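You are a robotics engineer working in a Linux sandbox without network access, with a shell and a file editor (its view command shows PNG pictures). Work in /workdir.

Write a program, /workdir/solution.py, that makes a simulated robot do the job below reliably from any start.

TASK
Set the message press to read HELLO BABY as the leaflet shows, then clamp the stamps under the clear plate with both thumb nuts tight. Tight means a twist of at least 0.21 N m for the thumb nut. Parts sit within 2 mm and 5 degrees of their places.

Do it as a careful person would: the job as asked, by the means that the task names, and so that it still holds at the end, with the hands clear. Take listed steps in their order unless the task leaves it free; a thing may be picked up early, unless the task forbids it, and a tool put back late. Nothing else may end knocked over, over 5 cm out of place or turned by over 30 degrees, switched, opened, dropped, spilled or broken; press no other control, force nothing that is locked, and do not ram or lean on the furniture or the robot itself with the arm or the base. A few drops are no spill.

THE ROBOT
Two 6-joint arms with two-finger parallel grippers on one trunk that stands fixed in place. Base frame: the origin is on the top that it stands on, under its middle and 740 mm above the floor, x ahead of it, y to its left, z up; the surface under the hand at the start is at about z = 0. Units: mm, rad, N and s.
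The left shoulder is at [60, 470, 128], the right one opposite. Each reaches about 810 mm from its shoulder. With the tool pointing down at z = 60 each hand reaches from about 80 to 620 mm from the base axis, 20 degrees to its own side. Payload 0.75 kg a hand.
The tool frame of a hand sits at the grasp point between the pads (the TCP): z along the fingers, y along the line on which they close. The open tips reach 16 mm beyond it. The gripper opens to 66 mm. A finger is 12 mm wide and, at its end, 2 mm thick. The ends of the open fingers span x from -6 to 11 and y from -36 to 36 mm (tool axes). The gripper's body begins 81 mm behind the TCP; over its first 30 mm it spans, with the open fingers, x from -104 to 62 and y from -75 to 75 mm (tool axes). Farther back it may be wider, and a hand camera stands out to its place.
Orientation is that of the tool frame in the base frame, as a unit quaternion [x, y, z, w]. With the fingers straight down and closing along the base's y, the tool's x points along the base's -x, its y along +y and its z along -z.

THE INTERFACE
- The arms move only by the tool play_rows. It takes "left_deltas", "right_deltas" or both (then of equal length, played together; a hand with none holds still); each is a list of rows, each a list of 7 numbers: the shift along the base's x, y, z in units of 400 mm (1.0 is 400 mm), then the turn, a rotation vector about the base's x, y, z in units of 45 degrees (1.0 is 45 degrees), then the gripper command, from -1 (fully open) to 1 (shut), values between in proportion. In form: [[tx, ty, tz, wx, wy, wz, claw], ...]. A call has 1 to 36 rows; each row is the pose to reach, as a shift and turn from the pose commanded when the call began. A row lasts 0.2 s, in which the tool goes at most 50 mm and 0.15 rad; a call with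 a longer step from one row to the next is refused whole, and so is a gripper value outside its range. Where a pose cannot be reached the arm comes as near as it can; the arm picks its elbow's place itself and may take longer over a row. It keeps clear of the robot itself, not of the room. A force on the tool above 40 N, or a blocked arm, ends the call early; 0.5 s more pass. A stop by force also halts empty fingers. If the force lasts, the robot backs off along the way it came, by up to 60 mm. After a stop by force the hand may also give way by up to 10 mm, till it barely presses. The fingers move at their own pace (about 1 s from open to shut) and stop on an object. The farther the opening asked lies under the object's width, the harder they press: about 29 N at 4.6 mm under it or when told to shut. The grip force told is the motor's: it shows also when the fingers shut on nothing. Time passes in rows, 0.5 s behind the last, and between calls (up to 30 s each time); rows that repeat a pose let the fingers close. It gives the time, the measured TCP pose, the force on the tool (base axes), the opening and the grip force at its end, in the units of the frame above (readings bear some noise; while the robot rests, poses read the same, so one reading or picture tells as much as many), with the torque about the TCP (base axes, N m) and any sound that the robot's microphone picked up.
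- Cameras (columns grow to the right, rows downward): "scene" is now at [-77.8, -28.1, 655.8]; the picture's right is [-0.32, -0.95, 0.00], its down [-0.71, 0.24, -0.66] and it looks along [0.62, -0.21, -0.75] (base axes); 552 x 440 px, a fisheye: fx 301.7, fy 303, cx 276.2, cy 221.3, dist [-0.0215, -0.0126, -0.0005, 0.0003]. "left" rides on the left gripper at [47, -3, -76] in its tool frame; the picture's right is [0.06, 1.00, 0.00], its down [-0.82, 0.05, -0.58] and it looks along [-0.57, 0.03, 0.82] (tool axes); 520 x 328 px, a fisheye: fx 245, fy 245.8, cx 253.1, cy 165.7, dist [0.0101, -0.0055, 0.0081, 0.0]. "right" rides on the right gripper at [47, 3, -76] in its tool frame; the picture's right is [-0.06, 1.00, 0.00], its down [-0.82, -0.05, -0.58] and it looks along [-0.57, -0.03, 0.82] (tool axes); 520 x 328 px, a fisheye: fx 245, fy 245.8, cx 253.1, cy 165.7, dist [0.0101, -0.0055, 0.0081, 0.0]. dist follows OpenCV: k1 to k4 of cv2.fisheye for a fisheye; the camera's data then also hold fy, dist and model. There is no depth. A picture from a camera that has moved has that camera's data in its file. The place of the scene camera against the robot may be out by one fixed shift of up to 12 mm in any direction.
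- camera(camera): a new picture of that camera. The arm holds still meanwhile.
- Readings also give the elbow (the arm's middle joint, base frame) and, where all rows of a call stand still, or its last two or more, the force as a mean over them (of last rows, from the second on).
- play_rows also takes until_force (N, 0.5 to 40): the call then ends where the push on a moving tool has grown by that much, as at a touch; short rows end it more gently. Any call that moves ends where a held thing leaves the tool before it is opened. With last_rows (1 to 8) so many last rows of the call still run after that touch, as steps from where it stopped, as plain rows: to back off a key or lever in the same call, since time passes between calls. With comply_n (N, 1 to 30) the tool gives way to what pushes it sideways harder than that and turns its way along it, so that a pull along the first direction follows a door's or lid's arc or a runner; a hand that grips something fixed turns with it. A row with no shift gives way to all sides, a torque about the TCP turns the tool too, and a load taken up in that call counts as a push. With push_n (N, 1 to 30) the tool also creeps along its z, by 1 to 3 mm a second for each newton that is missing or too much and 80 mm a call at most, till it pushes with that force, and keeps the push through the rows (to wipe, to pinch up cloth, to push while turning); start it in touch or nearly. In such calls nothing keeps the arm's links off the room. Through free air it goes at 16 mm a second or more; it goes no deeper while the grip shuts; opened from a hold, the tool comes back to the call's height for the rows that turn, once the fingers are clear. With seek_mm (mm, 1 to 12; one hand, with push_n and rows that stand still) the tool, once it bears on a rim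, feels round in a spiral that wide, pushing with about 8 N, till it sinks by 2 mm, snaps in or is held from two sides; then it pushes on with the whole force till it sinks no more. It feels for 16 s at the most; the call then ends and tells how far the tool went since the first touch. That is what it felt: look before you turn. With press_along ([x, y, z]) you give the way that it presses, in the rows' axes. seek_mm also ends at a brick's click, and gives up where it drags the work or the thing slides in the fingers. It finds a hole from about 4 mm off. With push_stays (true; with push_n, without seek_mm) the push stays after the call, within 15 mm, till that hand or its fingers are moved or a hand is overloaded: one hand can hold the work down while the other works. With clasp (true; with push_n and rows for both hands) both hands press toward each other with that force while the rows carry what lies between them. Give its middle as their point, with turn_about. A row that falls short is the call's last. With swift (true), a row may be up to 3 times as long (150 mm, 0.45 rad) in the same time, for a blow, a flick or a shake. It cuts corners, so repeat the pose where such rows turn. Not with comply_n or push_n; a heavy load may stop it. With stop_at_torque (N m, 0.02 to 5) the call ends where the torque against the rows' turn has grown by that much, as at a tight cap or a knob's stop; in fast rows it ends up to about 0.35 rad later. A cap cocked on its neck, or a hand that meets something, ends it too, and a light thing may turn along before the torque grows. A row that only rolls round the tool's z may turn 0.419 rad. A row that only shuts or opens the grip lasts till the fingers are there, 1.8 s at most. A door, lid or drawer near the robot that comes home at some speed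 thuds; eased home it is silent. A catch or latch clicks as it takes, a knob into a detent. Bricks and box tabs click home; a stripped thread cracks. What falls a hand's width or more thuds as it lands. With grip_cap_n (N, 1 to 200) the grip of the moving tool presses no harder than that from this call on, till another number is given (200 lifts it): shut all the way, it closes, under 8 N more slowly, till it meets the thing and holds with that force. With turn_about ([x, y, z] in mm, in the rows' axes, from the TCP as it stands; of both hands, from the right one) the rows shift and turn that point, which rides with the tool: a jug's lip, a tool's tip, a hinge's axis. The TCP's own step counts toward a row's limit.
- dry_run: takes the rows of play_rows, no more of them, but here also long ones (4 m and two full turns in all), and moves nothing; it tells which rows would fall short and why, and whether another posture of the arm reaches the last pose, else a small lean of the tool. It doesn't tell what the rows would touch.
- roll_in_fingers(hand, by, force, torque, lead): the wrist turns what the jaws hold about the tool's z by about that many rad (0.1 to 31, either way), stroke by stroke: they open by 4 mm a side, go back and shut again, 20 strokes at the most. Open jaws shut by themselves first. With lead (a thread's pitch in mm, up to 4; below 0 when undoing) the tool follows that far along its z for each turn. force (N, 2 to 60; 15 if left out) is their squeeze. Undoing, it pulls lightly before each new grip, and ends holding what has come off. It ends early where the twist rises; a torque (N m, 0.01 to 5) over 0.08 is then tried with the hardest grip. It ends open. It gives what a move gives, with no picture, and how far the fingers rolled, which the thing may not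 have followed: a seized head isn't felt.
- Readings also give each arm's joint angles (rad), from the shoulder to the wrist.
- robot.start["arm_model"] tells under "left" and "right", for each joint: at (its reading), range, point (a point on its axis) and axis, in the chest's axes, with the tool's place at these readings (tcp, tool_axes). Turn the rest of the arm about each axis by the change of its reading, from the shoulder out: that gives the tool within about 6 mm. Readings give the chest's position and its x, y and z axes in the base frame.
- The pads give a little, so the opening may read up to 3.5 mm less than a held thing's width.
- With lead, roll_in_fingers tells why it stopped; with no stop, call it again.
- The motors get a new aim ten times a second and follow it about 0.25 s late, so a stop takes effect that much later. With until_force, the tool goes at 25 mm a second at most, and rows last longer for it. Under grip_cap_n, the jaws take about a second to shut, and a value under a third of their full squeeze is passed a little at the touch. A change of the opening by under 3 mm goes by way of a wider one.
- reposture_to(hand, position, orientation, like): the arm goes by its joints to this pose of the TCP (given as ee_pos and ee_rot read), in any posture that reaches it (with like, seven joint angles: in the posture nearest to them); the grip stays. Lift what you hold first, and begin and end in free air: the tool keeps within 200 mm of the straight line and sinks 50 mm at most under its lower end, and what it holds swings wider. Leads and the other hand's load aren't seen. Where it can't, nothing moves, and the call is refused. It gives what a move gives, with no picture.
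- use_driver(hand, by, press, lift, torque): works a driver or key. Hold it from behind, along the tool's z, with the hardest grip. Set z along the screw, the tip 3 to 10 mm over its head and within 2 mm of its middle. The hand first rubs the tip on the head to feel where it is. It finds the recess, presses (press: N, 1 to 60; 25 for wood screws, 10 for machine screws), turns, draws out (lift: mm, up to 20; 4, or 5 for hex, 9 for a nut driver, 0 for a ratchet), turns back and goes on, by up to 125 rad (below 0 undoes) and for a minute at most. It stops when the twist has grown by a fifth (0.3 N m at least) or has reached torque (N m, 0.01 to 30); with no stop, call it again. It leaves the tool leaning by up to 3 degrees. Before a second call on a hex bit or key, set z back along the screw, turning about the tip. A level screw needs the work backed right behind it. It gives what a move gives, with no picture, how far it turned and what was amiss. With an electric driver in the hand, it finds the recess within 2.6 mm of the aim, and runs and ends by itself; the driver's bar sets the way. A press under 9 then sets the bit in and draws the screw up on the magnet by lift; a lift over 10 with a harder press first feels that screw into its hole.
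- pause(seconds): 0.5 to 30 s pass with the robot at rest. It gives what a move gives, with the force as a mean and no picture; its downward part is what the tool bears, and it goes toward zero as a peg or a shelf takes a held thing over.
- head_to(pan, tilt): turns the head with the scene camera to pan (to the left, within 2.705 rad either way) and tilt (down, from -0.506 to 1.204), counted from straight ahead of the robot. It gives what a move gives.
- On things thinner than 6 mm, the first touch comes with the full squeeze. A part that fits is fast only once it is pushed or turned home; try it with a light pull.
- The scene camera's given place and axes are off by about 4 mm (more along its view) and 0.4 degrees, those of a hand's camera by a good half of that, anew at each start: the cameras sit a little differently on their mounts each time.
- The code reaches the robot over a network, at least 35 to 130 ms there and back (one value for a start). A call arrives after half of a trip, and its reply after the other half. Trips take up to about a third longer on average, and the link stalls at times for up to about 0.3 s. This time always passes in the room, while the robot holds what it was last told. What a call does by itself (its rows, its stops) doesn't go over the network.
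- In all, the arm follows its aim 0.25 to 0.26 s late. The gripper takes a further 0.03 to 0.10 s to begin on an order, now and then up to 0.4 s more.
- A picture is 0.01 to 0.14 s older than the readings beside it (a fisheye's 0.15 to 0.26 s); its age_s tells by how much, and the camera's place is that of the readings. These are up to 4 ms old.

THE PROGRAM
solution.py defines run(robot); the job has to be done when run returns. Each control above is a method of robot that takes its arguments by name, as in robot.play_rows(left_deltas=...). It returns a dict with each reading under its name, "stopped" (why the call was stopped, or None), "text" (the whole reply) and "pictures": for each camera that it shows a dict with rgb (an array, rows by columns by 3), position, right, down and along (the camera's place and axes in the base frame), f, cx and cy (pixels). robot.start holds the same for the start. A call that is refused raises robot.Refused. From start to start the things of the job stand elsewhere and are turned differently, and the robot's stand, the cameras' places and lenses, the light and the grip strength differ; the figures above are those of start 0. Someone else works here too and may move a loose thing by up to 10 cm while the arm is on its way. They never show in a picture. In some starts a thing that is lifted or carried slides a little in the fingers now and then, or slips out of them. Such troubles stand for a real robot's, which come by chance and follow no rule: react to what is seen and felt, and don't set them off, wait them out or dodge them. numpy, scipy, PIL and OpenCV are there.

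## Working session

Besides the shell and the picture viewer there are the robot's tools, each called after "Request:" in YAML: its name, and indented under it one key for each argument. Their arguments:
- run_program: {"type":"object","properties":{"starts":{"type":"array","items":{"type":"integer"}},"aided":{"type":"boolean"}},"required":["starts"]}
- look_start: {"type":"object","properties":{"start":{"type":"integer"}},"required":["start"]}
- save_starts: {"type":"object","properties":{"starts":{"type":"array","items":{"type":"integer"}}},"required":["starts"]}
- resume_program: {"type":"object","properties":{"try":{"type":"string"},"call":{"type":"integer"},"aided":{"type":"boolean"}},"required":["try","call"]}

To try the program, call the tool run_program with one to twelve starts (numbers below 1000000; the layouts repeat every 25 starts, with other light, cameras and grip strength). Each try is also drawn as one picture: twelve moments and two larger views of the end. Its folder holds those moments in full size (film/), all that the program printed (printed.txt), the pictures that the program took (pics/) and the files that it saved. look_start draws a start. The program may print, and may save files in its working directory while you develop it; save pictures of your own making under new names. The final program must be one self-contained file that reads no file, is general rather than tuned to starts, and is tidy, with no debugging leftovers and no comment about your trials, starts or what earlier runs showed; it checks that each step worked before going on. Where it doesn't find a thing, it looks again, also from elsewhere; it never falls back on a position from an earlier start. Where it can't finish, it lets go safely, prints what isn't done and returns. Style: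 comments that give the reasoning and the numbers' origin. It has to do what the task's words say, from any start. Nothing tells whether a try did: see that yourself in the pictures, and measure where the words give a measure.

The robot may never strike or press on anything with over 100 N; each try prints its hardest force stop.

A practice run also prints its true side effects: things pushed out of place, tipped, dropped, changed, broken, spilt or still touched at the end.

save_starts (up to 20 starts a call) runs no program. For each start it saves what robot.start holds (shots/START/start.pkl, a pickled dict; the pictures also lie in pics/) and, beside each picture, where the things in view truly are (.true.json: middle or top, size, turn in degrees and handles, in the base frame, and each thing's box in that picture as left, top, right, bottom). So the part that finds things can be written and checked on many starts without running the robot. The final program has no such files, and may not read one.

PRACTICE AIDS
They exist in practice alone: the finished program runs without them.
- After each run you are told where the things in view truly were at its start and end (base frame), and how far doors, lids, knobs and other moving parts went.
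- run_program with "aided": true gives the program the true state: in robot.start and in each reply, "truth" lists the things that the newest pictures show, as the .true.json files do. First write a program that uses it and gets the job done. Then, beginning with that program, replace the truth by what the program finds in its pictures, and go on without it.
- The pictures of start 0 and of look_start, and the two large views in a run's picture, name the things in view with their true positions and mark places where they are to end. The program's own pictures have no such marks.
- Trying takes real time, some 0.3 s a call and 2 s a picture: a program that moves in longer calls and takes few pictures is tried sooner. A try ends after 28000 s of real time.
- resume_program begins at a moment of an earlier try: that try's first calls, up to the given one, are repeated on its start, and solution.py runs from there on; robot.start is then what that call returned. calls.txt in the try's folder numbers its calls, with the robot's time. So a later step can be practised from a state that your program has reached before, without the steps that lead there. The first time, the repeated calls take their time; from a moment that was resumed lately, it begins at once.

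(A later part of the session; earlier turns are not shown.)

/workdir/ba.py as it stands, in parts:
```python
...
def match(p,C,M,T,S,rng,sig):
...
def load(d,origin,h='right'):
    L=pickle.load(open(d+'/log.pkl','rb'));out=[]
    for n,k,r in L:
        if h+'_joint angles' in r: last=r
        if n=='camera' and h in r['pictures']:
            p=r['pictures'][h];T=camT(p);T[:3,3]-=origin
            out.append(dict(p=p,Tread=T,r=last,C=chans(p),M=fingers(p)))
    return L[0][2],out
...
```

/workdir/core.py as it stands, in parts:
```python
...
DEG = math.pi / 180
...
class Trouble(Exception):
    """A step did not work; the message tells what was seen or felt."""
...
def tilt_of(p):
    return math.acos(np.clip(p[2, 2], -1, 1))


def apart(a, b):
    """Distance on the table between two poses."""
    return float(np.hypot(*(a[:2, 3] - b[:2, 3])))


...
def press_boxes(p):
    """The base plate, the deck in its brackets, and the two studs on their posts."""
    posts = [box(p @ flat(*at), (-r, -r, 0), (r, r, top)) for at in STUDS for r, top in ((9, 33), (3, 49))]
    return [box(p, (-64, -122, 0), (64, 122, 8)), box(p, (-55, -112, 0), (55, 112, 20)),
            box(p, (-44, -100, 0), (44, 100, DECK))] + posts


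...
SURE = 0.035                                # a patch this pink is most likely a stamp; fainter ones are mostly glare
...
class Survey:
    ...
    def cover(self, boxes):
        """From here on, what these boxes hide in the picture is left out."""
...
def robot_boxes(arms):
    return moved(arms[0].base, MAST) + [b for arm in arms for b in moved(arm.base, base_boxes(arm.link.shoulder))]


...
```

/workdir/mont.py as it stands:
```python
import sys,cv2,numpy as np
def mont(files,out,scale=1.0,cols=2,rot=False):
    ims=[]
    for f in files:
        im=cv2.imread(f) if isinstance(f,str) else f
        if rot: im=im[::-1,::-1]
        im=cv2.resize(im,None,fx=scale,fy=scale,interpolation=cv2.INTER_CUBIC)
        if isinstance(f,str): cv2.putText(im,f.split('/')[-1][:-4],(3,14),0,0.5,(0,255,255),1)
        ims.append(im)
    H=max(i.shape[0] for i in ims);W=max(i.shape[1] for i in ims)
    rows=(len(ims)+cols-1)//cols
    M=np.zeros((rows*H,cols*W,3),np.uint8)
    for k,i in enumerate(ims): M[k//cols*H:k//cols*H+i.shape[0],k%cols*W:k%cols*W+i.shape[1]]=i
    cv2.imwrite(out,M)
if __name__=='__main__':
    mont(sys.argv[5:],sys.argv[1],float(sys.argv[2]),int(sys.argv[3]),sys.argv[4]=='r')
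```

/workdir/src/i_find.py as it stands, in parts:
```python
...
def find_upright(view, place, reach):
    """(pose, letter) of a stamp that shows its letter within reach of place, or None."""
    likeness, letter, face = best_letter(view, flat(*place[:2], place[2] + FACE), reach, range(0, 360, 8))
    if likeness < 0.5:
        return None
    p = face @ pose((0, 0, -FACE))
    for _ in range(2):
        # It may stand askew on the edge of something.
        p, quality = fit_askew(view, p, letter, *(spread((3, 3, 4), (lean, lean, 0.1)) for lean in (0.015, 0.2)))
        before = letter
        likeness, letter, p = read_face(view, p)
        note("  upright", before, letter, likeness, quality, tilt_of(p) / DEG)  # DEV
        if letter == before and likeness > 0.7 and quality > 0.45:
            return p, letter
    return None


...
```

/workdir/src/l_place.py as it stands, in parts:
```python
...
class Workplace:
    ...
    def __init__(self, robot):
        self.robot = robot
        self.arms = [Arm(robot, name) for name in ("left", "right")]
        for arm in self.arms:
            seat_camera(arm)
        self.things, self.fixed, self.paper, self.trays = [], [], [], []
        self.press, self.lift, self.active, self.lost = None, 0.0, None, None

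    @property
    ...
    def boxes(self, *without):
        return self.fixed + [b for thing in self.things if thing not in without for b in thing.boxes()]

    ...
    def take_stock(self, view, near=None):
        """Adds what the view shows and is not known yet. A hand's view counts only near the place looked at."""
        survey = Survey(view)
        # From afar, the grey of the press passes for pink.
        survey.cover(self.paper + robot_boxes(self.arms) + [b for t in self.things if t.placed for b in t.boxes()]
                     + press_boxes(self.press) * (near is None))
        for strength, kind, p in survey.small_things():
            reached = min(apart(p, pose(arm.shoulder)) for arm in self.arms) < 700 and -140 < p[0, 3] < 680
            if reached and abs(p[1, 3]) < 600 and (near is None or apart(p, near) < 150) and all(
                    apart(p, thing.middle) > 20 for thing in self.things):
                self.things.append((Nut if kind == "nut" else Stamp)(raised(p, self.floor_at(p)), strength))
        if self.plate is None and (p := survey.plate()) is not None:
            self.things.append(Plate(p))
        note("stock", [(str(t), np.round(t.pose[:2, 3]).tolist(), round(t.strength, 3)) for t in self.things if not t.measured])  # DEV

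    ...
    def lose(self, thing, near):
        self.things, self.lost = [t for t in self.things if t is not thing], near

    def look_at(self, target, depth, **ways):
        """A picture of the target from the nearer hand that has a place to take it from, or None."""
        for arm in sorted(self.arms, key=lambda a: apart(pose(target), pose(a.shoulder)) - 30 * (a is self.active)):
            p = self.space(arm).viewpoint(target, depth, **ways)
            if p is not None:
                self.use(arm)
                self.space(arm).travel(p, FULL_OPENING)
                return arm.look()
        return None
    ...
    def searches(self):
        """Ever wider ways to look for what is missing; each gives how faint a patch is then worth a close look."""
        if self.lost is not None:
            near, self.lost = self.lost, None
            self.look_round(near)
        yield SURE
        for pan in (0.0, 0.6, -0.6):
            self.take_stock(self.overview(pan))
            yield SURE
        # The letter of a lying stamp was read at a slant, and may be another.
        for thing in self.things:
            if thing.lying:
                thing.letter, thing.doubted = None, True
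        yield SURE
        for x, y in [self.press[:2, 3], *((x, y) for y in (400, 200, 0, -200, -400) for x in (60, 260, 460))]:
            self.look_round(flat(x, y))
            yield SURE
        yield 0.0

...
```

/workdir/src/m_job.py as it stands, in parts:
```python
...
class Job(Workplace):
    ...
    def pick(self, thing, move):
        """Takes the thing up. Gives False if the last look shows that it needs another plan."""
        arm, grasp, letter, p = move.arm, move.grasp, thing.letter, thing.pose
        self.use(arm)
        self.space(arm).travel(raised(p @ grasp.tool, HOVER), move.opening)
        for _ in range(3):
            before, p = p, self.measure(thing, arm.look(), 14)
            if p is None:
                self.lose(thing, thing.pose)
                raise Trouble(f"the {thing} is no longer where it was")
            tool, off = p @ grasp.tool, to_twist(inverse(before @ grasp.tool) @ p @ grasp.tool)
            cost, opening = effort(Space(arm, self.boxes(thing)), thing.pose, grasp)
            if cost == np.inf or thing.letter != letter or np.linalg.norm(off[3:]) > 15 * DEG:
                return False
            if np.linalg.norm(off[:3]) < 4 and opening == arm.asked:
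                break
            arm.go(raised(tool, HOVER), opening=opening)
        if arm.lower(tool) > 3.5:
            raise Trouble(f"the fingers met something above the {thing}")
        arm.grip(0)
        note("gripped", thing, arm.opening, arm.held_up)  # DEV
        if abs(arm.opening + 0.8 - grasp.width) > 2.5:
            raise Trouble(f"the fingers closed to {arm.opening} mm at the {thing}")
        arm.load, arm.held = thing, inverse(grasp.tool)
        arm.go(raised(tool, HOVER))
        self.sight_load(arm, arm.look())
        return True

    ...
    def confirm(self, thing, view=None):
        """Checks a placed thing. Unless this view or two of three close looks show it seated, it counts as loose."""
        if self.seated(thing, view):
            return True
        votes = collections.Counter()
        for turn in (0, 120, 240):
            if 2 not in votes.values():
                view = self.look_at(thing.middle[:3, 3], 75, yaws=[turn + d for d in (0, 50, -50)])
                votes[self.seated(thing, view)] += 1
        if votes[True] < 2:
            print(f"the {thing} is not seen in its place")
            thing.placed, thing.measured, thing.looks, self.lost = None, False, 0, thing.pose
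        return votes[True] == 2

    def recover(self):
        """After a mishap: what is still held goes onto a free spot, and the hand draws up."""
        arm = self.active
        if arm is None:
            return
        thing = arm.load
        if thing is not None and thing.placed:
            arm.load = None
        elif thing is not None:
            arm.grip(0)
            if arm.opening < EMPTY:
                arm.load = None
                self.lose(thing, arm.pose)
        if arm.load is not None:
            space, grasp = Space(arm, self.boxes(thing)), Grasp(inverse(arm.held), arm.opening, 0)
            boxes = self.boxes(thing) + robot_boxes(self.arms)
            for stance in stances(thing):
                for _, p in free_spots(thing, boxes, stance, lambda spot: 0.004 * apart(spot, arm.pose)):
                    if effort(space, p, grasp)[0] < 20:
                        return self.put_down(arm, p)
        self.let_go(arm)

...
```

```bash
cd /workdir; ls runs/028_start138 | head -30; grep -nE "checkpoint|TROUBLE|stock|upright|MOVE" runs/028_start138/notes.txt | head -90 | cut -c1-260
```

```text
calls.txt
check.pkl
film
film.png
log.pkl
notes.txt
pics
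printed.txt
solution.py
views.pkl
1:[c0 v-1 t0] checkpoint 0
2:[c4 v-1 t7] stock [('nut', [436.0, -252.0], 0.588), ('nut', [148.0, -68.0], 0.581), ('stamp', [438.0, -82.0], 0.125), ('stamp', [190.0, 322.0], 0.122), ('stamp', [152.0, 6.0], 0.119), ('stamp', [394.0, -368.0], 0.115), ('stamp', [408.0, -318.0], 0.114), ('st
15:[c25 v9 t55] checkpoint 25
16:[c27 v10 t58]   upright B B 0.97 0.93 0.42
20:[c31 v12 t63]   upright H H 0.97 0.87 0.21
22:[c33 v13 t65]   upright E E 0.97 0.88 0.34
24:[c35 v14 t68]   upright L L 0.97 0.89 0.39
26:[c37 v15 t70]   upright V V 0.97 0.88 1.04
28:[c39 v16 t72]   upright R R 0.97 0.89 0.89
32:[c43 v18 t78]   upright O O 0.97 0.94 0.5
34:[c46 v19 t88]   upright L L 0.92 0.51 0.14
36:[c48 v20 t90]   upright A A 0.98 0.84 0.99
38:[c50 v21 t92]   upright B B 0.97 0.82 0.9
40:[c52 v22 t95]   upright F F 0.99 0.84 1.16
42:[c54 v23 t98]   upright Y Y 0.98 0.92 0.76
46:[c59 v24 t106] stock [('stamp', [-90.0, -102.0], 0.022), ('stamp', [-88.0, 118.0], 0.025)]
47:[c59 v24 t106] checkpoint 59
48:[c59 v24 t106] checkpoint 59
49:[c59 v24 t106] MOVE stamp H [ 409.23 -316.4     0.03] right 1.61 40.7 True [322.88  23.06]
50:[c62 v25 t113]   upright H H 0.97 0.9 0.15
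67:[c78 v30 t131] checkpoint 78
68:[c78 v30 t131] MOVE stamp E [ 394.28 -366.3     0.04] right 1.06 40.7 True [322.85  -2.51]
69:[c81 v31 t136]   upright E E 0.96 0.93 0.68
86:[c97 v36 t155] checkpoint 97
87:[c97 v36 t155] MOVE stamp L [ 285.19 -399.6     0.07] right 1.16 40.7 True [322.83 -28.08]
88:[c100 v37 t161]   upright L L 0.96 0.84 0.99
105:[c116 v42 t180] checkpoint 116
106:[c116 v42 t180] MOVE stamp L [ 98.36 131.69   0.03] left 2.76 40.7 True [322.8  -53.65]
107:[c120 v43 t190]   upright L L 0.97 0.92 1.54
151:[c154 v57 t221] checkpoint 154
152:[c154 v57 t221] MOVE stamp O [150.33   4.27   0.09] right 1.57 40.7 True [322.78 -79.22]
154:[c158 v58 t232] TROUBLE the stamp O is no longer where it was
155:[c160 v58 t235] checkpoint 160
156:[c162 v59 t237] stock [('stamp', [-90.0, -102.0], 0.022), ('stamp', [-88.0, 118.0], 0.025), ('stamp', [188.0, 52.0], 0.144), ('stamp', [298.0, -12.0], 0.054), ('stamp', [296.0, 28.0], 0.049), ('stamp', [268.0, -56.0], 0.04), ('stamp', [260.0, -12.0], 0.037
157:[c164 v60 t240]   upright L L 0.45 0.24 0.14
158:[c164 v60 t240]   upright L L 0.39 0.25 0.33
161:[c166 v61 t242]   upright Y Y 0.54 0.61 6.61
162:[c166 v61 t242]   upright Y Y 0.51 0.61 6.78
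165:[c168 v62 t244]   upright F F 0.71 0.46 17.71
167:[c171 v63 t253]   upright L H 0.97 0.83 7.89
168:[c171 v63 t253]   upright H H 0.97 0.88 7.9
171:[c173 v64 t255]   upright O O 0.98 0.93 0.84
173:[c173 v64 t255] MOVE stamp O [187.3   51.24   0.14] right 1.57 40.7 True [322.78 -79.22]
174:[c177 v65 t266]   upright O O 0.97 0.86 0.53
191:[c193 v70 t283] checkpoint 193
192:[c193 v70 t283] MOVE stamp B [435.41 -80.98   0.08] right 3.57 40.7 True [278.97  10.32]
193:[c196 v71 t287]   upright B B 0.95 0.88 0.7
213:[c214 v77 t310] checkpoint 214
214:[c214 v77 t310] TROUBLE the fingers find no room at the stamp A
215:[c216 v77 t313] checkpoint 216
216:[c219 v78 t321] stock [('stamp', [-90.0, -102.0], 0.022), ('stamp', [-88.0, 118.0], 0.025), ('stamp', [54.0, -52.0], 0.023), ('stamp', [180.0, 226.0], 0.113), ('stamp', [120.0, 272.0], 0.053), ('stamp', [92.0, 212.0], 0.04), ('stamp', [48.0, 290.0], 0.032)
217:[c221 v79 t323]   upright A A 0.98 0.91 0.68
223:[c225 v81 t328] TROUBLE the fingers find no room at the stamp A
224:[c227 v81 t330] checkpoint 227
225:[c229 v82 t332] stock [('stamp', [-90.0, -102.0], 0.022), ('stamp', [-88.0, 118.0], 0.025), ('stamp', [54.0, -52.0], 0.023), ('stamp', [48.0, 290.0], 0.032), ('stamp', [180.0, 228.0], 0.112), ('stamp', [116.0, 272.0], 0.041), ('stamp', [92.0, 208.0], 0.037
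226:[c231 v83 t335]   upright A A 0.97 0.89 1.26
232:[c235 v85 t339] TROUBLE the fingers find no room at the stamp A
233:[c237 v85 t342] checkpoint 237
234:[c239 v86 t344] stock [('stamp', [-90.0, -102.0], 0.022), ('stamp', [-88.0, 118.0], 0.025), ('stamp', [54.0, -52.0], 0.023), ('stamp', [48.0, 290.0], 0.032), ('stamp', [180.0, 228.0], 0.111)]
235:[c241 v87 t346]   upright A A 0.99 0.93 0.85
237:[c241 v87 t346] TROUBLE the fingers find no room at the stamp A
238:[c243 v87 t349] checkpoint 243
239:[c245 v88 t350] stock [('stamp', [-90.0, -102.0], 0.022), ('stamp', [-88.0, 118.0], 0.025), ('stamp', [54.0, -52.0], 0.023), ('stamp', [48.0, 290.0], 0.032), ('stamp', [180.0, 226.0], 0.109), ('stamp', [118.0, 272.0], 0.04), ('stamp', [92.0, 210.0], 0.036)
240:[c247 v89 t353]   upright A A 0.97 0.9 1.04
246:[c251 v91 t357] TROUBLE the fingers find no room at the stamp A
247:[c253 v91 t360] checkpoint 253
248:[c255 v92 t362] stock [('stamp', [-90.0, -102.0], 0.022), ('stamp', [-88.0, 118.0], 0.025), ('stamp', [54.0, -52.0], 0.023), ('stamp', [48.0, 290.0], 0.032), ('stamp', [180.0, 226.0], 0.11), ('stamp', [118.0, 274.0], 0.028)]
249:[c257 v93 t364]   upright A A 0.98 0.9 0.82
251:[c257 v93 t364] TROUBLE the fingers find no room at the stamp A
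252:[c259 v93 t367] checkpoint 259
253:[c261 v94 t368] stock [('stamp', [-90.0, -102.0], 0.022), ('stamp', [-88.0, 118.0], 0.025), ('stamp', [54.0, -52.0], 0.023), ('stamp', [48.0, 290.0], 0.032), ('stamp', [118.0, 274.0], 0.028), ('stamp', [180.0, 226.0], 0.111)]
254:[c263 v95 t370]   upright A A 0.98 0.9 0.93
256:[c263 v95 t370] TROUBLE the fingers find no room at the stamp A
257:[c265 v95 t373] checkpoint 265
258:[c267 v96 t375] stock [('stamp', [-90.0, -102.0], 0.022), ('stamp', [-88.0, 118.0], 0.025), ('stamp', [54.0, -52.0], 0.023), ('stamp', [48.0, 290.0], 0.032), ('stamp', [118.0, 274.0], 0.028), ('stamp', [180.0, 226.0], 0.112), ('stamp', [92.0, 212.0], 0.04)
259:[c269 v97 t377]   upright A A 0.98 0.91 1.08
263:[c271 v98 t379] TROUBLE the fingers find no room at the stamp A
264:[c273 v98 t382] checkpoint 273
265:[c275 v99 t384] stock [('stamp', [-90.0, -102.0], 0.022), ('stamp', [-88.0, 118.0], 0.025), ('stamp', [54.0, -52.0], 0.023), ('stamp', [48.0, 290.0], 0.032), ('stamp', [118.0, 274.0], 0.028), ('stamp', [180.0, 228.0], 0.11)]
266:[c277 v100 t386]   upright A A 0.97 0.89 1.09
268:[c277 v100 t386] TROUBLE the fingers find no room at the stamp A
269:[c279 v100 t389] checkpoint 279
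270:[c281 v101 t391] stock [('stamp', [-90.0, -102.0], 0.022), ('stamp', [-88.0, 118.0], 0.025), ('stamp', [54.0, -52.0], 0.023), ('stamp', [48.0, 290.0], 0.032), ('stamp', [118.0, 274.0], 0.028), ('stamp', [180.0, 226.0], 0.112), ('stamp', [94.0, 214.0], 0.03
271:[c283 v102 t393]   upright A A 0.97 0.9 1.02
275:[c285 v103 t395] TROUBLE the fingers find no room at the stamp A
276:[c287 v103 t398] checkpoint 287
277:[c289 v104 t400] stock [('stamp', [-90.0, -102.0], 0.022), ('stamp', [-88.0, 118.0], 0.025), ('stamp', [54.0, -52.0], 0.023), ('stamp', [48.0, 290.0], 0.032), ('stamp', [118.0, 274.0], 0.028), ('stamp', [180.0, 226.0], 0.112), ('stamp', [92.0, 210.0], 0.04
278:[c291 v105 t402]   upright A A 0.98 0.89 1.02
282:[c293 v106 t404] TROUBLE the fingers find no room at the stamp A
283:[c295 v106 t407] checkpoint 295
```

```bash
cd /workdir; sed -n 150,175p runs/028_start138/notes.txt | cut -c1-600; cat vw.py; python vw.py 028_start138 1.5 2 59 60 61 62 63 64
```

```text
[c154 v57 t221] seated? stamp L L 0.97 0.84 [-0.05  0.18 -0.01  8.03  1.07  0.08]
[c154 v57 t221] checkpoint 154
[c154 v57 t221] MOVE stamp O [150.33   4.27   0.09] right 1.57 40.7 True [322.78 -79.22]
[c158 v58 t232] measure stamp O None
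[c158 v58 t232] TROUBLE the stamp O is no longer where it was
[c160 v58 t235] checkpoint 160
[c162 v59 t237] stock [('stamp', [-90.0, -102.0], 0.022), ('stamp', [-88.0, 118.0], 0.025), ('stamp', [188.0, 52.0], 0.144), ('stamp', [298.0, -12.0], 0.054), ('stamp', [296.0, 28.0], 0.049), ('stamp', [268.0, -56.0], 0.04), ('stamp', [260.0, -12.0], 0.037), ('stamp', [54.0, -52.0], 0.023)]
[c164 v60 t240]   upright L L 0.45 0.24 0.14
[c164 v60 t240]   upright L L 0.39 0.25 0.33
[c164 v60 t240] measure stamp None
[c164 v60 t240] measure nut None
[c166 v61 t242]   upright Y Y 0.54 0.61 6.61
[c166 v61 t242]   upright Y Y 0.51 0.61 6.78
[c166 v61 t242] measure stamp None
[c166 v61 t242] measure nut None
[c168 v62 t244]   upright F F 0.71 0.46 17.71
[c168 v62 t244] measure stamp F [  19.96   -0.06    6.38 -191.25 -242.78  -62.17]
[c171 v63 t253]   upright L H 0.97 0.83 7.89
[c171 v63 t253]   upright H H 0.97 0.88 7.9
[c171 v63 t253] measure stamp H [  27.05   -1.31    0.26   81.33 -111.3    42.78]
[c171 v63 t253] measure nut None
[c173 v64 t255]   upright O O 0.98 0.93 0.84
[c173 v64 t255] measure stamp O [ -0.7   -0.76  -0.71  -4.29  14.05 382.81]
[c173 v64 t255] MOVE stamp O [187.3   51.24   0.14] right 1.57 40.7 True [322.78 -79.22]
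[c177 v65 t266]   upright O O 0.97 0.86 0.53
[c177 v65 t266] measure stamp O [-0.27 -0.42 -0.82  5.57 -6.18 -8.12]
"""dev: rebuild the Views of a run"""
import os; os.environ['OMP_NUM_THREADS']='1'
from core import *; import core,pickle,sys
from mont import mont
np.set_printoptions(linewidth=220,suppress=True,precision=2)
core.note=lambda *a:None
class Fake:
    def __init__(s,st): s.start=st
class Run:
    def __init__(s,d):
        s.L=pickle.load(open(f'runs/{d}/log.pkl','rb'));s.D=pickle.load(open(f'runs/{d}/views.pkl','rb'));s.press=s.D['press'];s.n=len(s.D['views'])
    def arm(s,i):
        d=s.D['views'][i];a=Arm(Fake(s.L[0][2]),d['arm']);a.mount,a.q,a.base,a.errors=d['mount'],d['q'],d['base'],d['errors'];return a
    def view(s,i):
        d=s.D['views'][i];v=View(s.L[d['call']][2]['pictures'][d['arm']]);v.pose=d['pose'];s.arm(i).mask_fingers(v,d['opening']);return v
    def truth(s):
        T={}
        for n,k,r in s.L:
            for t in r.get('truth',[]): T[(t['name'],tuple(t['centre']))]=t
        return list(T.values())
def draw(v,samples_list=(),crop=None,s=1,label=None):
    im=np.clip(v.rgb[...,::-1],0,255).astype(np.uint8);x0=y0=0
    if crop is not None:
        c,r=crop;x0,y0=int(c[0])-r,int(c[1])-r;im=cv2.copyMakeBorder(im,400,400,400,400,0)[y0+400:y0+400+2*r,x0+400:x0+400+2*r]
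    im=cv2.resize(im,None,fx=s,fy=s,interpolation=cv2.INTER_CUBIC)
    for pts,col in samples_list:
        for u in v.project(pts[:,:3]): cv2.circle(im,(int((u[0]-x0+.5)*s),int((u[1]-y0+.5)*s)),1,col,-1)
    if label: cv2.putText(im,label,(3,14),0,.45,(0,0,255),1)
    return im
if __name__=='__main__':
    R=Run(sys.argv[1]);sc=float(sys.argv[2]);cols=int(sys.argv[3])
    mont([draw(R.view(int(i)),s=sc,label=i) for i in sys.argv[4:]],'v/a.png',1,cols)
```

View /workdir/v/a.png

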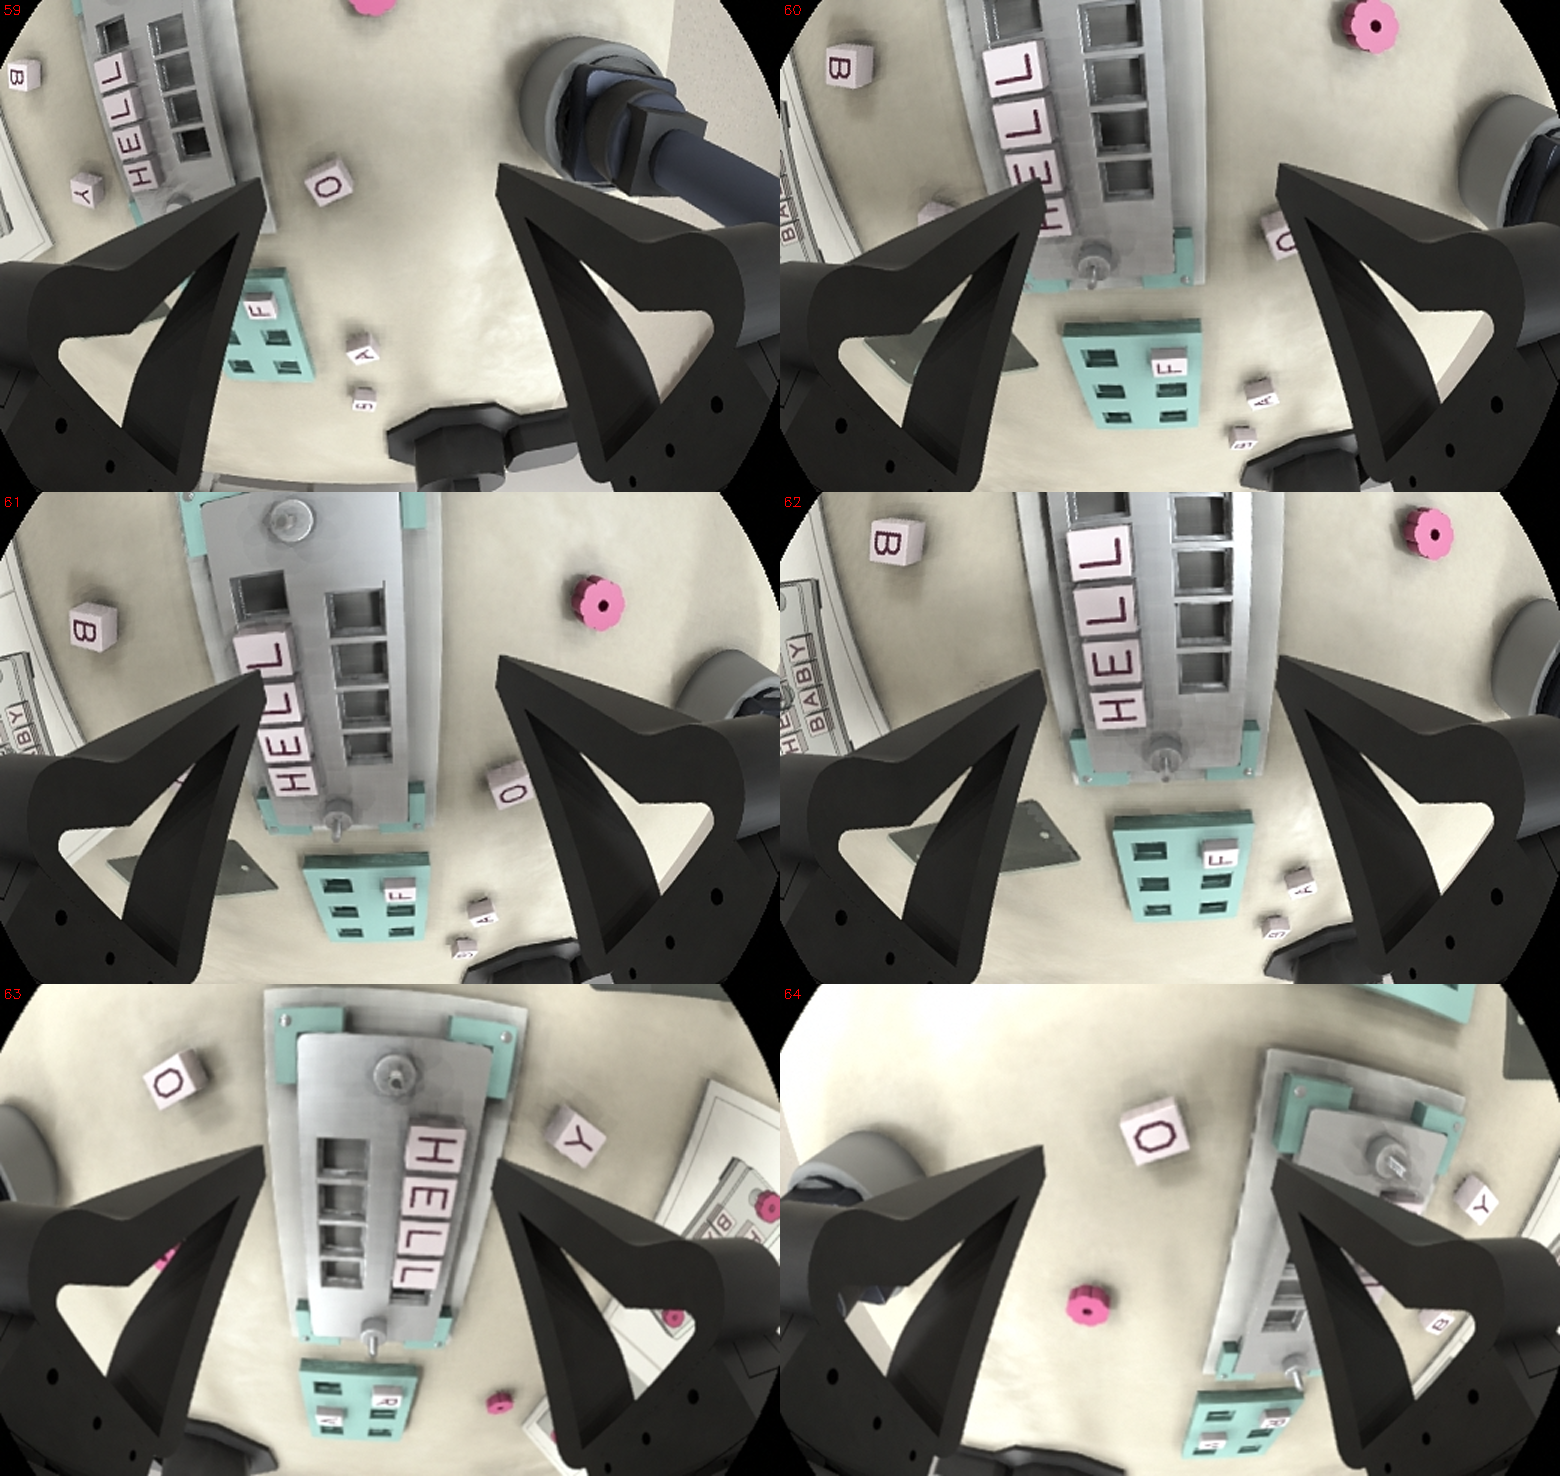

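```bash
cd /workdir; cat > an61.py <<'E'
import glob,re,numpy as np
rows=[]
for f in sorted(glob.glob('runs/0[12]*/notes.txt')):
    L=open(f).read().split('\n')
    for i,l in enumerate(L):
        m=re.match(r'\[c(\d+) v(\d+) t\d+\]   upright (\w) (\w+) ([\d.]+) ([\d.-]+) ([\d.]+)',l)
        if m and m[3]==m[4] and float(m[5])>0.7 and float(m[6])>0.45:
            rows.append((f.split('/')[1],int(m[2]),m[3],float(m[5]),float(m[6]),float(m[7]),L[i+1][:110]))
print(len(rows))
a=np.array([r[3:6] for r in rows])
print(np.percentile(a,[0,0.2,0.5,1,2,5,50],axis=0))
for r in rows:
    if r[3]<0.9 or r[4]<0.55: print(r)
E
python an61.py | cut -c1-220
```

```text
2630
[[0.71    0.46    0.01   ]
 [0.74258 0.51    0.03258]
 [0.84145 0.55    0.05   ]
 [0.91    0.6129  0.06   ]
 [0.94    0.67    0.09   ]
 [0.95    0.72    0.1545 ]
 [0.97    0.88    0.59   ]]
('015_start26', 80, 'B', 0.89, 0.81, 10.14, '[c222 v80 t409] measure stamp B [  0.06   5.57  -2.39 176.66  16.54 -20.57]')
('016_start35', 110, 'B', 0.84, 0.83, 12.6, '[c297 v110 t526] measure stamp B [ -0.17   5.73  -2.03 217.52  20.93 -28.51]')
('016_start35', 111, 'L', 0.73, 0.52, 0.3, '[c299 v111 t535] measure stamp L [ 0.14 -0.12 -1.96 -0.    0.   -3.02]')
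('016_start35', 112, 'B', 0.85, 0.67, 12.22, '[c301 v112 t539] measure stamp B [ -2.27   6.18  -3.09 207.88  46.09  13.84]')
('016_start35', 117, 'O', 0.94, 0.5, 0.22, '[c311 v117 t562] measure stamp O [ 0.54  0.04  1.67 -1.96 -7.56  9.71]')
('016_start35', 118, 'H', 0.85, 0.74, 13.71, '[c313 v118 t565] measure stamp H [ -4.06   6.08  -3.49 192.4  131.61  49.45]')
('016_start35', 118, 'L', 0.93, 0.49, 0.58, '[c313 v118 t565] measure stamp L [-0.27 -0.32 -0.19  0.37  4.79 27.38]')
('016_start35', 124, 'B', 0.85, 0.85, 11.83, '[c327 v124 t587] measure stamp B [ -0.68   5.23  -1.6  202.54  37.96 -28.33]')
('016_start35', 125, 'L', 0.84, 0.81, 1.32, '[c329 v125 t596] measure stamp L [-0.7   0.19 -0.15 10.05 21.57 16.85]')
('016_start35', 125, 'B', 0.88, 0.65, 9.7, '[c329 v125 t596] measure stamp B [ -2.48   4.49  -2.36 156.21  65.9   -8.96]')
('016_start36', 78, 'O', 0.83, 0.73, 20.44, '[c213 v78 t344] measure stamp O [   8.92   -9.69   -6.36 -218.39 -279.46  -16.57]')
('016_start37', 81, 'B', 0.84, 0.85, 9.45, '[c216 v81 t375] measure stamp B [ -0.35   5.24  -2.49 164.94  15.4  -18.36]')
('016_start39', 89, 'B', 0.89, 0.78, 0.39, '[c234 v89 t394] measure stamp B [ -0.67   0.35  -0.08   8.87  20.   -10.59]')
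('016_start42', 60, 'O', 0.94, 0.54, 0.94, '[c148 v60 t256] measure stamp O [-0.33 -0.64  0.78 -0.09  1.6   9.2 ]')
('016_start42', 113, 'Y', 0.86, 0.73, 0.97, '[c278 v113 t434] measure stamp Y [ -0.49  -3.01  -0.95 -15.02   0.6  -12.47]')
('017_start42', 60, 'O', 0.95, 0.54, 0.86, '[c184 v60 t359] measure stamp O [-0.3  -0.79  1.48  1.5   2.98 -7.62]')
('018_start61', 45, 'L', 0.92, 0.51, 0.57, '[c127 v45 t219] measure stamp L [-0.08  1.4  -5.78 10.12 -2.11 20.3 ]')
('019_start51', 159, 'F', 0.75, 0.7, 0.24, '[c496 v159 t827] measure stamp F [ 16.89  13.96  -3.72  -0.04   4.12 -18.45]')
('019_start54', 92, 'B', 0.89, 0.65, 0.31, '[c286 v92 t461] measure stamp B [-1.06 -4.33 -4.46  5.19 -1.35 25.84]')
('019_start54', 100, 'B', 0.86, 0.65, 0.2, '[c305 v100 t486] measure stamp B [ 2.26 -4.88 -2.1   3.16 -1.66 10.93]')
('019_start54', 110, 'B', 0.89, 0.64, 0.1, '[c328 v110 t516] measure stamp B [-1.41 -4.88 -4.5   1.71 -0.23 29.99]')
('019_start55', 50, 'L', 0.95, 0.54, 0.43, '[c149 v50 t258] measure stamp L [ -1.1    0.47  -2.38  -2.54  -8.66 -34.92]')
('019_start55', 68, 'L', 0.73, 0.57, 8.58, '[c223 v68 t399] measure stamp L [-11.71  -1.76  20.35   2.36   0.11   2.04]')
('021_start50', 48, 'F', 0.74, 0.51, 15.45, '[c144 v48 t238] measure stamp F [  23.11    6.43   -3.72    4.33 -269.65   75.3 ]')
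('021_start50', 65, 'L', 0.71, 0.58, 8.71, '[c208 v65 t369] measure stamp L [   0.61   -7.78    1.96 -145.89  -46.13    6.23]')
('021_start50', 102, 'L', 0.75, 0.66, 26.47, '[c300 v102 t518] measure stamp L [ -11.8    -8.89    0.98 -460.3    39.44  -19.36]')
('021_start50', 119, 'L', 0.72, 0.61, 22.58, '[c342 v119 t585] measure stamp L [  -1.15   -6.09    0.81 -393.14   27.21  -36.41]')
('021_start52', 103, 'F', 0.76, 0.48, 1.37, '[c299 v103 t494] measure stamp F [ 14.65   9.91  -4.11  16.26 -17.54   8.21]')
('021_start56', 118, 'L', 0.77, 0.52, 0.77, '[c369 v118 t672] measure stamp L [-16.78   0.48   3.67   0.95 -13.46 -49.38]')
('028_start137', 47, 'L', 0.94, 0.46, 0.94, '[c140 v47 t219] measure stamp L [  0.1   -0.19  -1.84 -11.65  -3.2   29.44]')
('028_start138', 19, 'L', 0.92, 0.51, 0.14, '[c46 v19 t88] measure stamp L [   -1.64    -2.31     1.97    -1.97    -1.66 -1029.08]')
('028_start138', 62, 'F', 0.71, 0.46, 17.71, '[c168 v62 t244] measure stamp F [  19.96   -0.06    6.38 -191.25 -242.78  -62.17]')
```

```bash
cd /workdir; cat > an62.py <<'E'
from vw import *
D=pickle.load(open('runs/028_start138/check.pkl','rb'))
for c in (160,193,214):
    print(c)
    for n,st in D['C'][c]['things']:
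        print('  ',n,st.get('letter'),st['pose'][:3,3],round(tilt_of(st['pose'])/DEG,1),st['measured'],st['placed'],st['looks'],round(st['strength'],3))
E
python an62.py; cat src/c_models.py | sed -n 1,70p
```

```text
160
   Nut None [ 442.98 -252.4     0.08] 0.3 True None 1 0.588
   Nut None [149.01 -70.99   0.16] 0.6 True None 1 0.581
   Stamp B [435.41 -80.98   0.08] 0.4 True None 1 0.125
   Stamp B [186.99 322.46   0.17] 0.9 True None 1 0.122
   Stamp E [321.84  -2.97  10.86] 0.3 True (21.95, 25.57) 1 0.115
   Stamp H [322.47  23.03  10.41] 0.4 True (21.95, 51.14) 1 0.114
   Stamp Y [402.44  32.49   0.14] 0.8 True None 1 0.114
   Stamp A [180.73 227.98   0.14] 1.0 True None 1 0.11
   Stamp R [ 319.11 -214.84    0.12] 0.9 True None 1 0.102
   Stamp L [322.89 -27.4   11.29] 0.1 True (21.95, 0.0) 1 0.102
   Stamp F [262.17 158.29   0.21] 1.2 True None 1 0.101
   Stamp L [322.54 -55.05  12.06] 0.4 True (21.95, -25.57) 1 0.099
   Stamp V [ 264.64 -263.78    0.17] 1.0 True None 1 0.093
   Stamp None [ -90. -102.    0.] 0.0 False None 0 0.022
   Plate None [485.24 179.6    0.55] 0.3 True None 1 1.0
   Stamp None [-88. 118.   0.] 0.0 False None 0 0.025
193
   Nut None [ 442.98 -252.4     0.08] 0.3 True None 1 0.588
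   Nut None [149.01 -70.99   0.16] 0.6 True None 1 0.581
   Stamp B [435.41 -80.98   0.08] 0.4 True None 1 0.125
   Stamp B [186.99 322.46   0.17] 0.9 True None 1 0.122
   Stamp E [321.84  -2.97  10.86] 0.3 True (21.95, 25.57) 1 0.115
   Stamp H [322.47  23.03  10.41] 0.4 True (21.95, 51.14) 1 0.114
   Stamp Y [402.44  32.49   0.14] 0.8 True None 1 0.114
   Stamp A [180.73 227.98   0.14] 1.0 True None 1 0.11
   Stamp R [ 319.11 -214.84    0.12] 0.9 True None 1 0.102
   Stamp L [322.89 -27.4   11.29] 0.1 True (21.95, 0.0) 1 0.102
   Stamp F [262.17 158.29   0.21] 1.2 True None 1 0.101
   Stamp L [322.54 -55.05  12.06] 0.4 True (21.95, -25.57) 1 0.099
   Stamp V [ 264.64 -263.78    0.17] 1.0 True None 1 0.093
   Stamp None [ -90. -102.    0.] 0.0 False None 0 0.022
   Plate None [485.24 179.6    0.55] 0.3 True None 1 1.0
   Stamp None [-88. 118.   0.] 0.0 False None 0 0.025
   Stamp O [323.55 -80.29  10.58] 0.3 True (21.95, -51.14) 1 0.144
   Stamp F [317.96 -12.06  22.38] 17.7 True None 1 0.054
   Stamp None [ 54. -52.   0.] 0.0 False None 0 0.023
214
   Nut None [ 442.98 -252.4     0.08] 0.3 True None 1 0.588
   Nut None [149.01 -70.99   0.16] 0.6 True None 1 0.581
   Stamp B [278.06   9.78   9.33] 0.5 True (-21.95, 38.355000000000004) 1 0.125
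   Stamp B [186.99 322.46   0.17] 0.9 True None 1 0.122
   Stamp E [321.84  -2.97  10.86] 0.3 True (21.95, 25.57) 1 0.115
   Stamp H [322.47  23.03  10.41] 0.4 True (21.95, 51.14) 1 0.114
   Stamp Y [402.44  32.49   0.14] 0.8 True None 1 0.114
   Stamp A [180.73 227.98   0.14] 1.0 True None 1 0.11
   Stamp R [ 319.11 -214.84    0.12] 0.9 True None 1 0.102
   Stamp L [322.89 -27.4   11.29] 0.1 True (21.95, 0.0) 1 0.102
   Stamp F [262.17 158.29   0.21] 1.2 True None 1 0.101
   Stamp L [322.54 -55.05  12.06] 0.4 True (21.95, -25.57) 1 0.099
   Stamp V [ 264.64 -263.78    0.17] 1.0 True None 1 0.093
   Stamp None [ -90. -102.    0.] 0.0 False None 0 0.022
   Plate None [485.24 179.6    0.55] 0.3 True None 1 1.0
   Stamp None [-88. 118.   0.] 0.0 False None 0 0.025
   Stamp O [323.55 -80.29  10.58] 0.3 True (21.95, -51.14) 1 0.144
   Stamp F [317.96 -12.06  22.38] 17.7 True None 1 0.054
   Stamp None [ 54. -52.   0.] 0.0 False None 0 0.023

# ------------------------------------------------------------------ the things, in mm
# All sizes were measured in close pictures from the hand cameras.

# A fingertip ends 16.6 mm beyond the TCP and its middle lies 3.3 mm toward the camera.
TIPS = np.array([3.3, 0.0, 16.6])


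def finger_lines(opening):
    """The three straight outlines of each finger that the hand's camera sees (tool frame)."""
    outlines = (((7.3, 0.05, 16.6), (1.7, 0.05, 16.6), 1.2), ((-5.7, 1.2, 4.8), (-17.8, 4.6, -28.8), 3),
                ((15.4, 17.3, -18.6), (10.2, 6.9, 6.6), 2.3))
    samples = []
    for side in (1, -1):
        for a, b, pitch in outlines:
            ends = (np.array([a, b]) + (0, opening / 2, 0)) * (1, side, 1)
            samples.append(lines(ends[::side], DARK, pitch, margin=0))
    return np.vstack(samples)


def finger_slice(opening, side, back):
    """Corners of a finger's cross-section so far behind its tip."""
    half, inner, outer = 4.9 + 0.36 * back, opening / 2 + 0.1 * back, opening / 2 + 2.8 + 0.41 * back
    narrow = 4.9 + 0.21 * back
    return np.array([(TIPS[0] + x, side * y, TIPS[2] - back)
                     for x, y in ((-half, inner), (half, inner), (narrow, outer), (-narrow, outer))])


@functools.cache
def hand_points(opening):
    """Points all over the fingers, the gripper's cross-shaped body, its camera and the wrist (tool frame)."""
    slices = [finger_slice(opening, side, back) for side in (1, -1) for back in (0, 4, 8, 13, 20, 30, 45, 65)]
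    fingers = np.vstack(slices + [(s + np.roll(s, 1, axis=0)) / 2 for s in slices])
    body = [(x, y, z) for xs, ys, zs in (((-30, 0, 30), range(-75, 76, 15), (-81, -111)),
                                         (np.linspace(-104, 62, 11), (-25, 0, 25), (-81, -111)),
                                         ((35, 62), (-22, 0, 22), (-68,)),
                                         ((-35, 0, 35), (-35, 0, 35), (-145, -180, -215)))
            for x in xs for y in ys for z in zs]
    return np.vstack([fingers, body])


# A stamp's frame lies under its foot; x is the letter's up and y its left.
HEAD = box(np.eye(4), (-12.85, -10.75, 5), (12.85, 10.75, 22))
FOOT = box(np.eye(4), (-9, -6.5, 0), (9, 6.5, 5))
FACE = 22.0

# Each letter's strokes, as (right, up) from the middle of the face.
LETTERS = {
    "A": [[(-6.2, -8.3), (0, 8.3), (6.2, -8.3)], [(-4.2, -3.1), (4.2, -3.1)]],
    "B": [[(-5.2, 0), (2.3, 0), (4.7, 2.2), (4.7, 6.1), (2.3, 8.3), (-5.2, 8.3), (-5.2, -8.3), (2.6, -8.3),
           (5.7, -6), (5.7, -2.3), (2.3, 0)]],
    "E": [[(5.2, 8.3), (-5.2, 8.3), (-5.2, -8.3), (5.2, -8.3)], [(-5.2, 0), (3.1, 0)]],
    "F": [[(5.2, 8.3), (-5.2, 8.3), (-5.2, -8.3)], [(-5.2, 0), (3.1, 0)]],
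    "H": [[(-5.2, 8.3), (-5.2, -8.3)], [(5.2, 8.3), (5.2, -8.3)], [(-5.2, 0), (5.2, 0)]],
    "L": [[(-5.2, 8.3), (-5.2, -8.3), (5.2, -8.3)]],
    "O": [[(-2.6, 8.3), (2.6, 8.3), (5.7, 5), (5.7, -5), (2.6, -8.3), (-2.6, -8.3), (-5.7, -5), (-5.7, 5),
           (-2.6, 8.3)]],
    "R": [[(-5.2, -8.3), (-5.2, 8.3), (2.6, 8.3), (5.2, 6.1), (5.2, 2.4), (2.6, 0.2), (-5.2, 0.2)],
          [(-0.3, 0.2), (5.3, -8.3)]],
    "V": [[(-6.2, 8.3), (0, -8.3), (6.2, 8.3)]],
    "Y": [[(-5.7, 8.3), (0, 0), (5.7, 8.3)], [(0, 0), (0, -8.3)]],
}


def strokes(letter):
    """A letter's strokes in the stamp's frame; they print 3 % smaller than drawn above."""
    return [np.array([(0.967 * up, -0.972 * right, FACE) for right, up in stroke])
            for stroke in LETTERS.get(letter, ())]
```

```bash
cd /workdir; cp -r src src_ctx11; python - <<'E'
import re
def sub(f,a,b):
    s=open(f).read(); assert s.count(a)==1,(f,a,s.count(a)); open(f,'w').write(s.replace(a,b))
sub('src/l_place.py','''        self.press, self.lift, self.active, self.lost = None, 0.0, None, None
''','''        self.press, self.lift, self.active, self.lost, self.fallen = None, 0.0, None, None, False
''')
sub('src/l_place.py','''        # From afar, the grey of the press passes for pink.
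        survey.cover(self.paper + robot_boxes(self.arms) + [b for t in self.things if t.placed for b in t.boxes()]
                     + press_boxes(self.press) * (near is None))
''','''        # The grey of the press can pass for pink, so it is searched only from near, once a stamp or nut has fallen.
        survey.cover(self.paper + robot_boxes(self.arms) + [b for t in self.things if t.placed for b in t.boxes()]
                     + press_boxes(self.press) * (near is None or not self.fallen))
''')
sub('src/l_place.py','''        self.things, self.lost = [t for t in self.things if t is not thing], near

''','''        self.things, self.lost = [t for t in self.things if t is not thing], near

    def doubt(self, *places):
        """The loose things near these places are to be measured anew; what has not been made out is forgotten."""
        for thing in [t for t in self.things if not t.placed and min(apart(t.middle, p) for p in places) < 80]:
            if not thing.measured:
                self.lose(thing, self.lost)
            thing.measured, thing.looks, thing.strength = False, 0, 1.0

''')
sub('src/l_place.py','''        yield SURE
        for x, y in [self.press''','''        yield SURE
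        self.fallen = True
        for x, y in [self.press''')
sub('src/m_job.py','''            thing.placed, thing.measured, thing.looks, self.lost = None, False, 0, thing.pose
''','''            thing.placed, thing.measured, thing.looks, self.lost = None, False, 0, thing.pose
            self.fallen |= thing is not self.plate
''')
sub('src/m_job.py','''                arm.load = None
                self.lose(thing, arm.pose)
''','''                arm.load = None
                self.fallen |= thing is not self.plate
                self.lose(thing, arm.pose)
''')
sub('src/m_job.py','''            self.lose(thing, thing.pose)
            raise Trouble(f"the fingers find no room''','''            self.lose(thing, thing.pose)
            self.doubt(thing.pose, seat)
            raise Trouble(f"the fingers find no room''')
sub('src/i_find.py','''if letter == before and likeness > 0.7 and quality > 0.45:''','''if letter == before and likeness > 0.8 and quality > 0.45:''')
E
./mk.sh; echo "028_start138 214" > resume.txt
```

```text
(no output)
```

Request:
resume_program:
  try: "028_start138"
  call: 214

```text
start 138: the program ran to its end; ended at 874 s after 334 calls; force stops 0; side effects: none; picture: runs/029_start138/film.png
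truly, at the start (base frame, mm): letter b stamp middle [182.0, 320.0, 11.0], turned -104.0 degrees; letter o stamp middle [146.0, 4.0, 11.0], turned -68.0 degrees; letter y stamp middle [397.0, 30.0, 11.0], turned 67.0 degrees; letter l stamp middle [93.0, 130.0, 11.0], turned -147.0 degrees; letter a stamp middle [175.0, 226.0, 11.0], turned -68.0 degrees; letter e stamp middle [386.0, -369.0, 11.0], turned -138.0 degrees; letter l stamp middle [276.0, -401.0, 11.0], turned 1.0 degrees; letter h stamp middle [401.0, -319.0, 11.0], turned 115.0 degrees; letter b stamp middle [430.0, -83.0, 11.0], turned 68.0 degrees; clamp plate middle [480.0, 176.0, 18.0], turned 16.0 degrees; thumb nut middle [144.0, -72.0, 8.0], turned 8.0 degrees; thumb nut middle [435.0, -256.0, 8.0], turned -141.0 degrees; press frame middle [295.0, -30.0, 28.0], turned -90.0 degrees; letter r stamp middle [312.0, -217.0, 15.0], turned -90.0 degrees; letter f stamp middle [258.0, 157.0, 15.0], turned -90.0 degrees; letter v stamp middle [258.0, -265.0, 15.0], turned -90.0 degrees
truly, at the end (base frame, mm): letter b stamp middle [273.0, -43.0, 22.0], turned -90.0 degrees; letter o stamp middle [317.0, -82.0, 22.0], turned -91.0 degrees; letter y stamp middle [273.0, -68.0, 22.0], turned -90.0 degrees; letter l stamp middle [317.0, -56.0, 22.0], turned -90.0 degrees; letter a stamp middle [273.0, -17.0, 22.0], turned -90.0 degrees; letter e stamp middle [317.0, -5.0, 22.0], turned -90.0 degrees; letter l stamp middle [317.0, -30.0, 22.0], turned -90.0 degrees; letter h stamp middle [317.0, 21.0, 22.0], turned 90.0 degrees; letter b stamp middle [273.0, 8.0, 22.0], turned -90.0 degrees; clamp plate middle [294.0, -30.0, 51.0], turned 90.0 degrees; thumb nut middle [296.0, 54.0, 46.0], turned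 -37.0 degrees; thumb nut middle [295.0, -114.0, 46.0], turned -83.0 degrees; letter v stamp middle [258.0, -265.0, 15.0], turned -90.0 degrees; letter r stamp middle [312.0, -217.0, 15.0], turned -90.0 degrees; letter f stamp middle [258.0, 157.0, 15.0], turned -90.0 degrees
the fingers find no room at the stamp A
the fingers find no room at the stamp A
the nut at y = 84 withstands 0.42 N m
the nut at y = -84 withstands 0.42 N m
the nut at y = -84 withstands 0.41 N m
the nut at y = 84 withstands 0.39 N m
DONE
```

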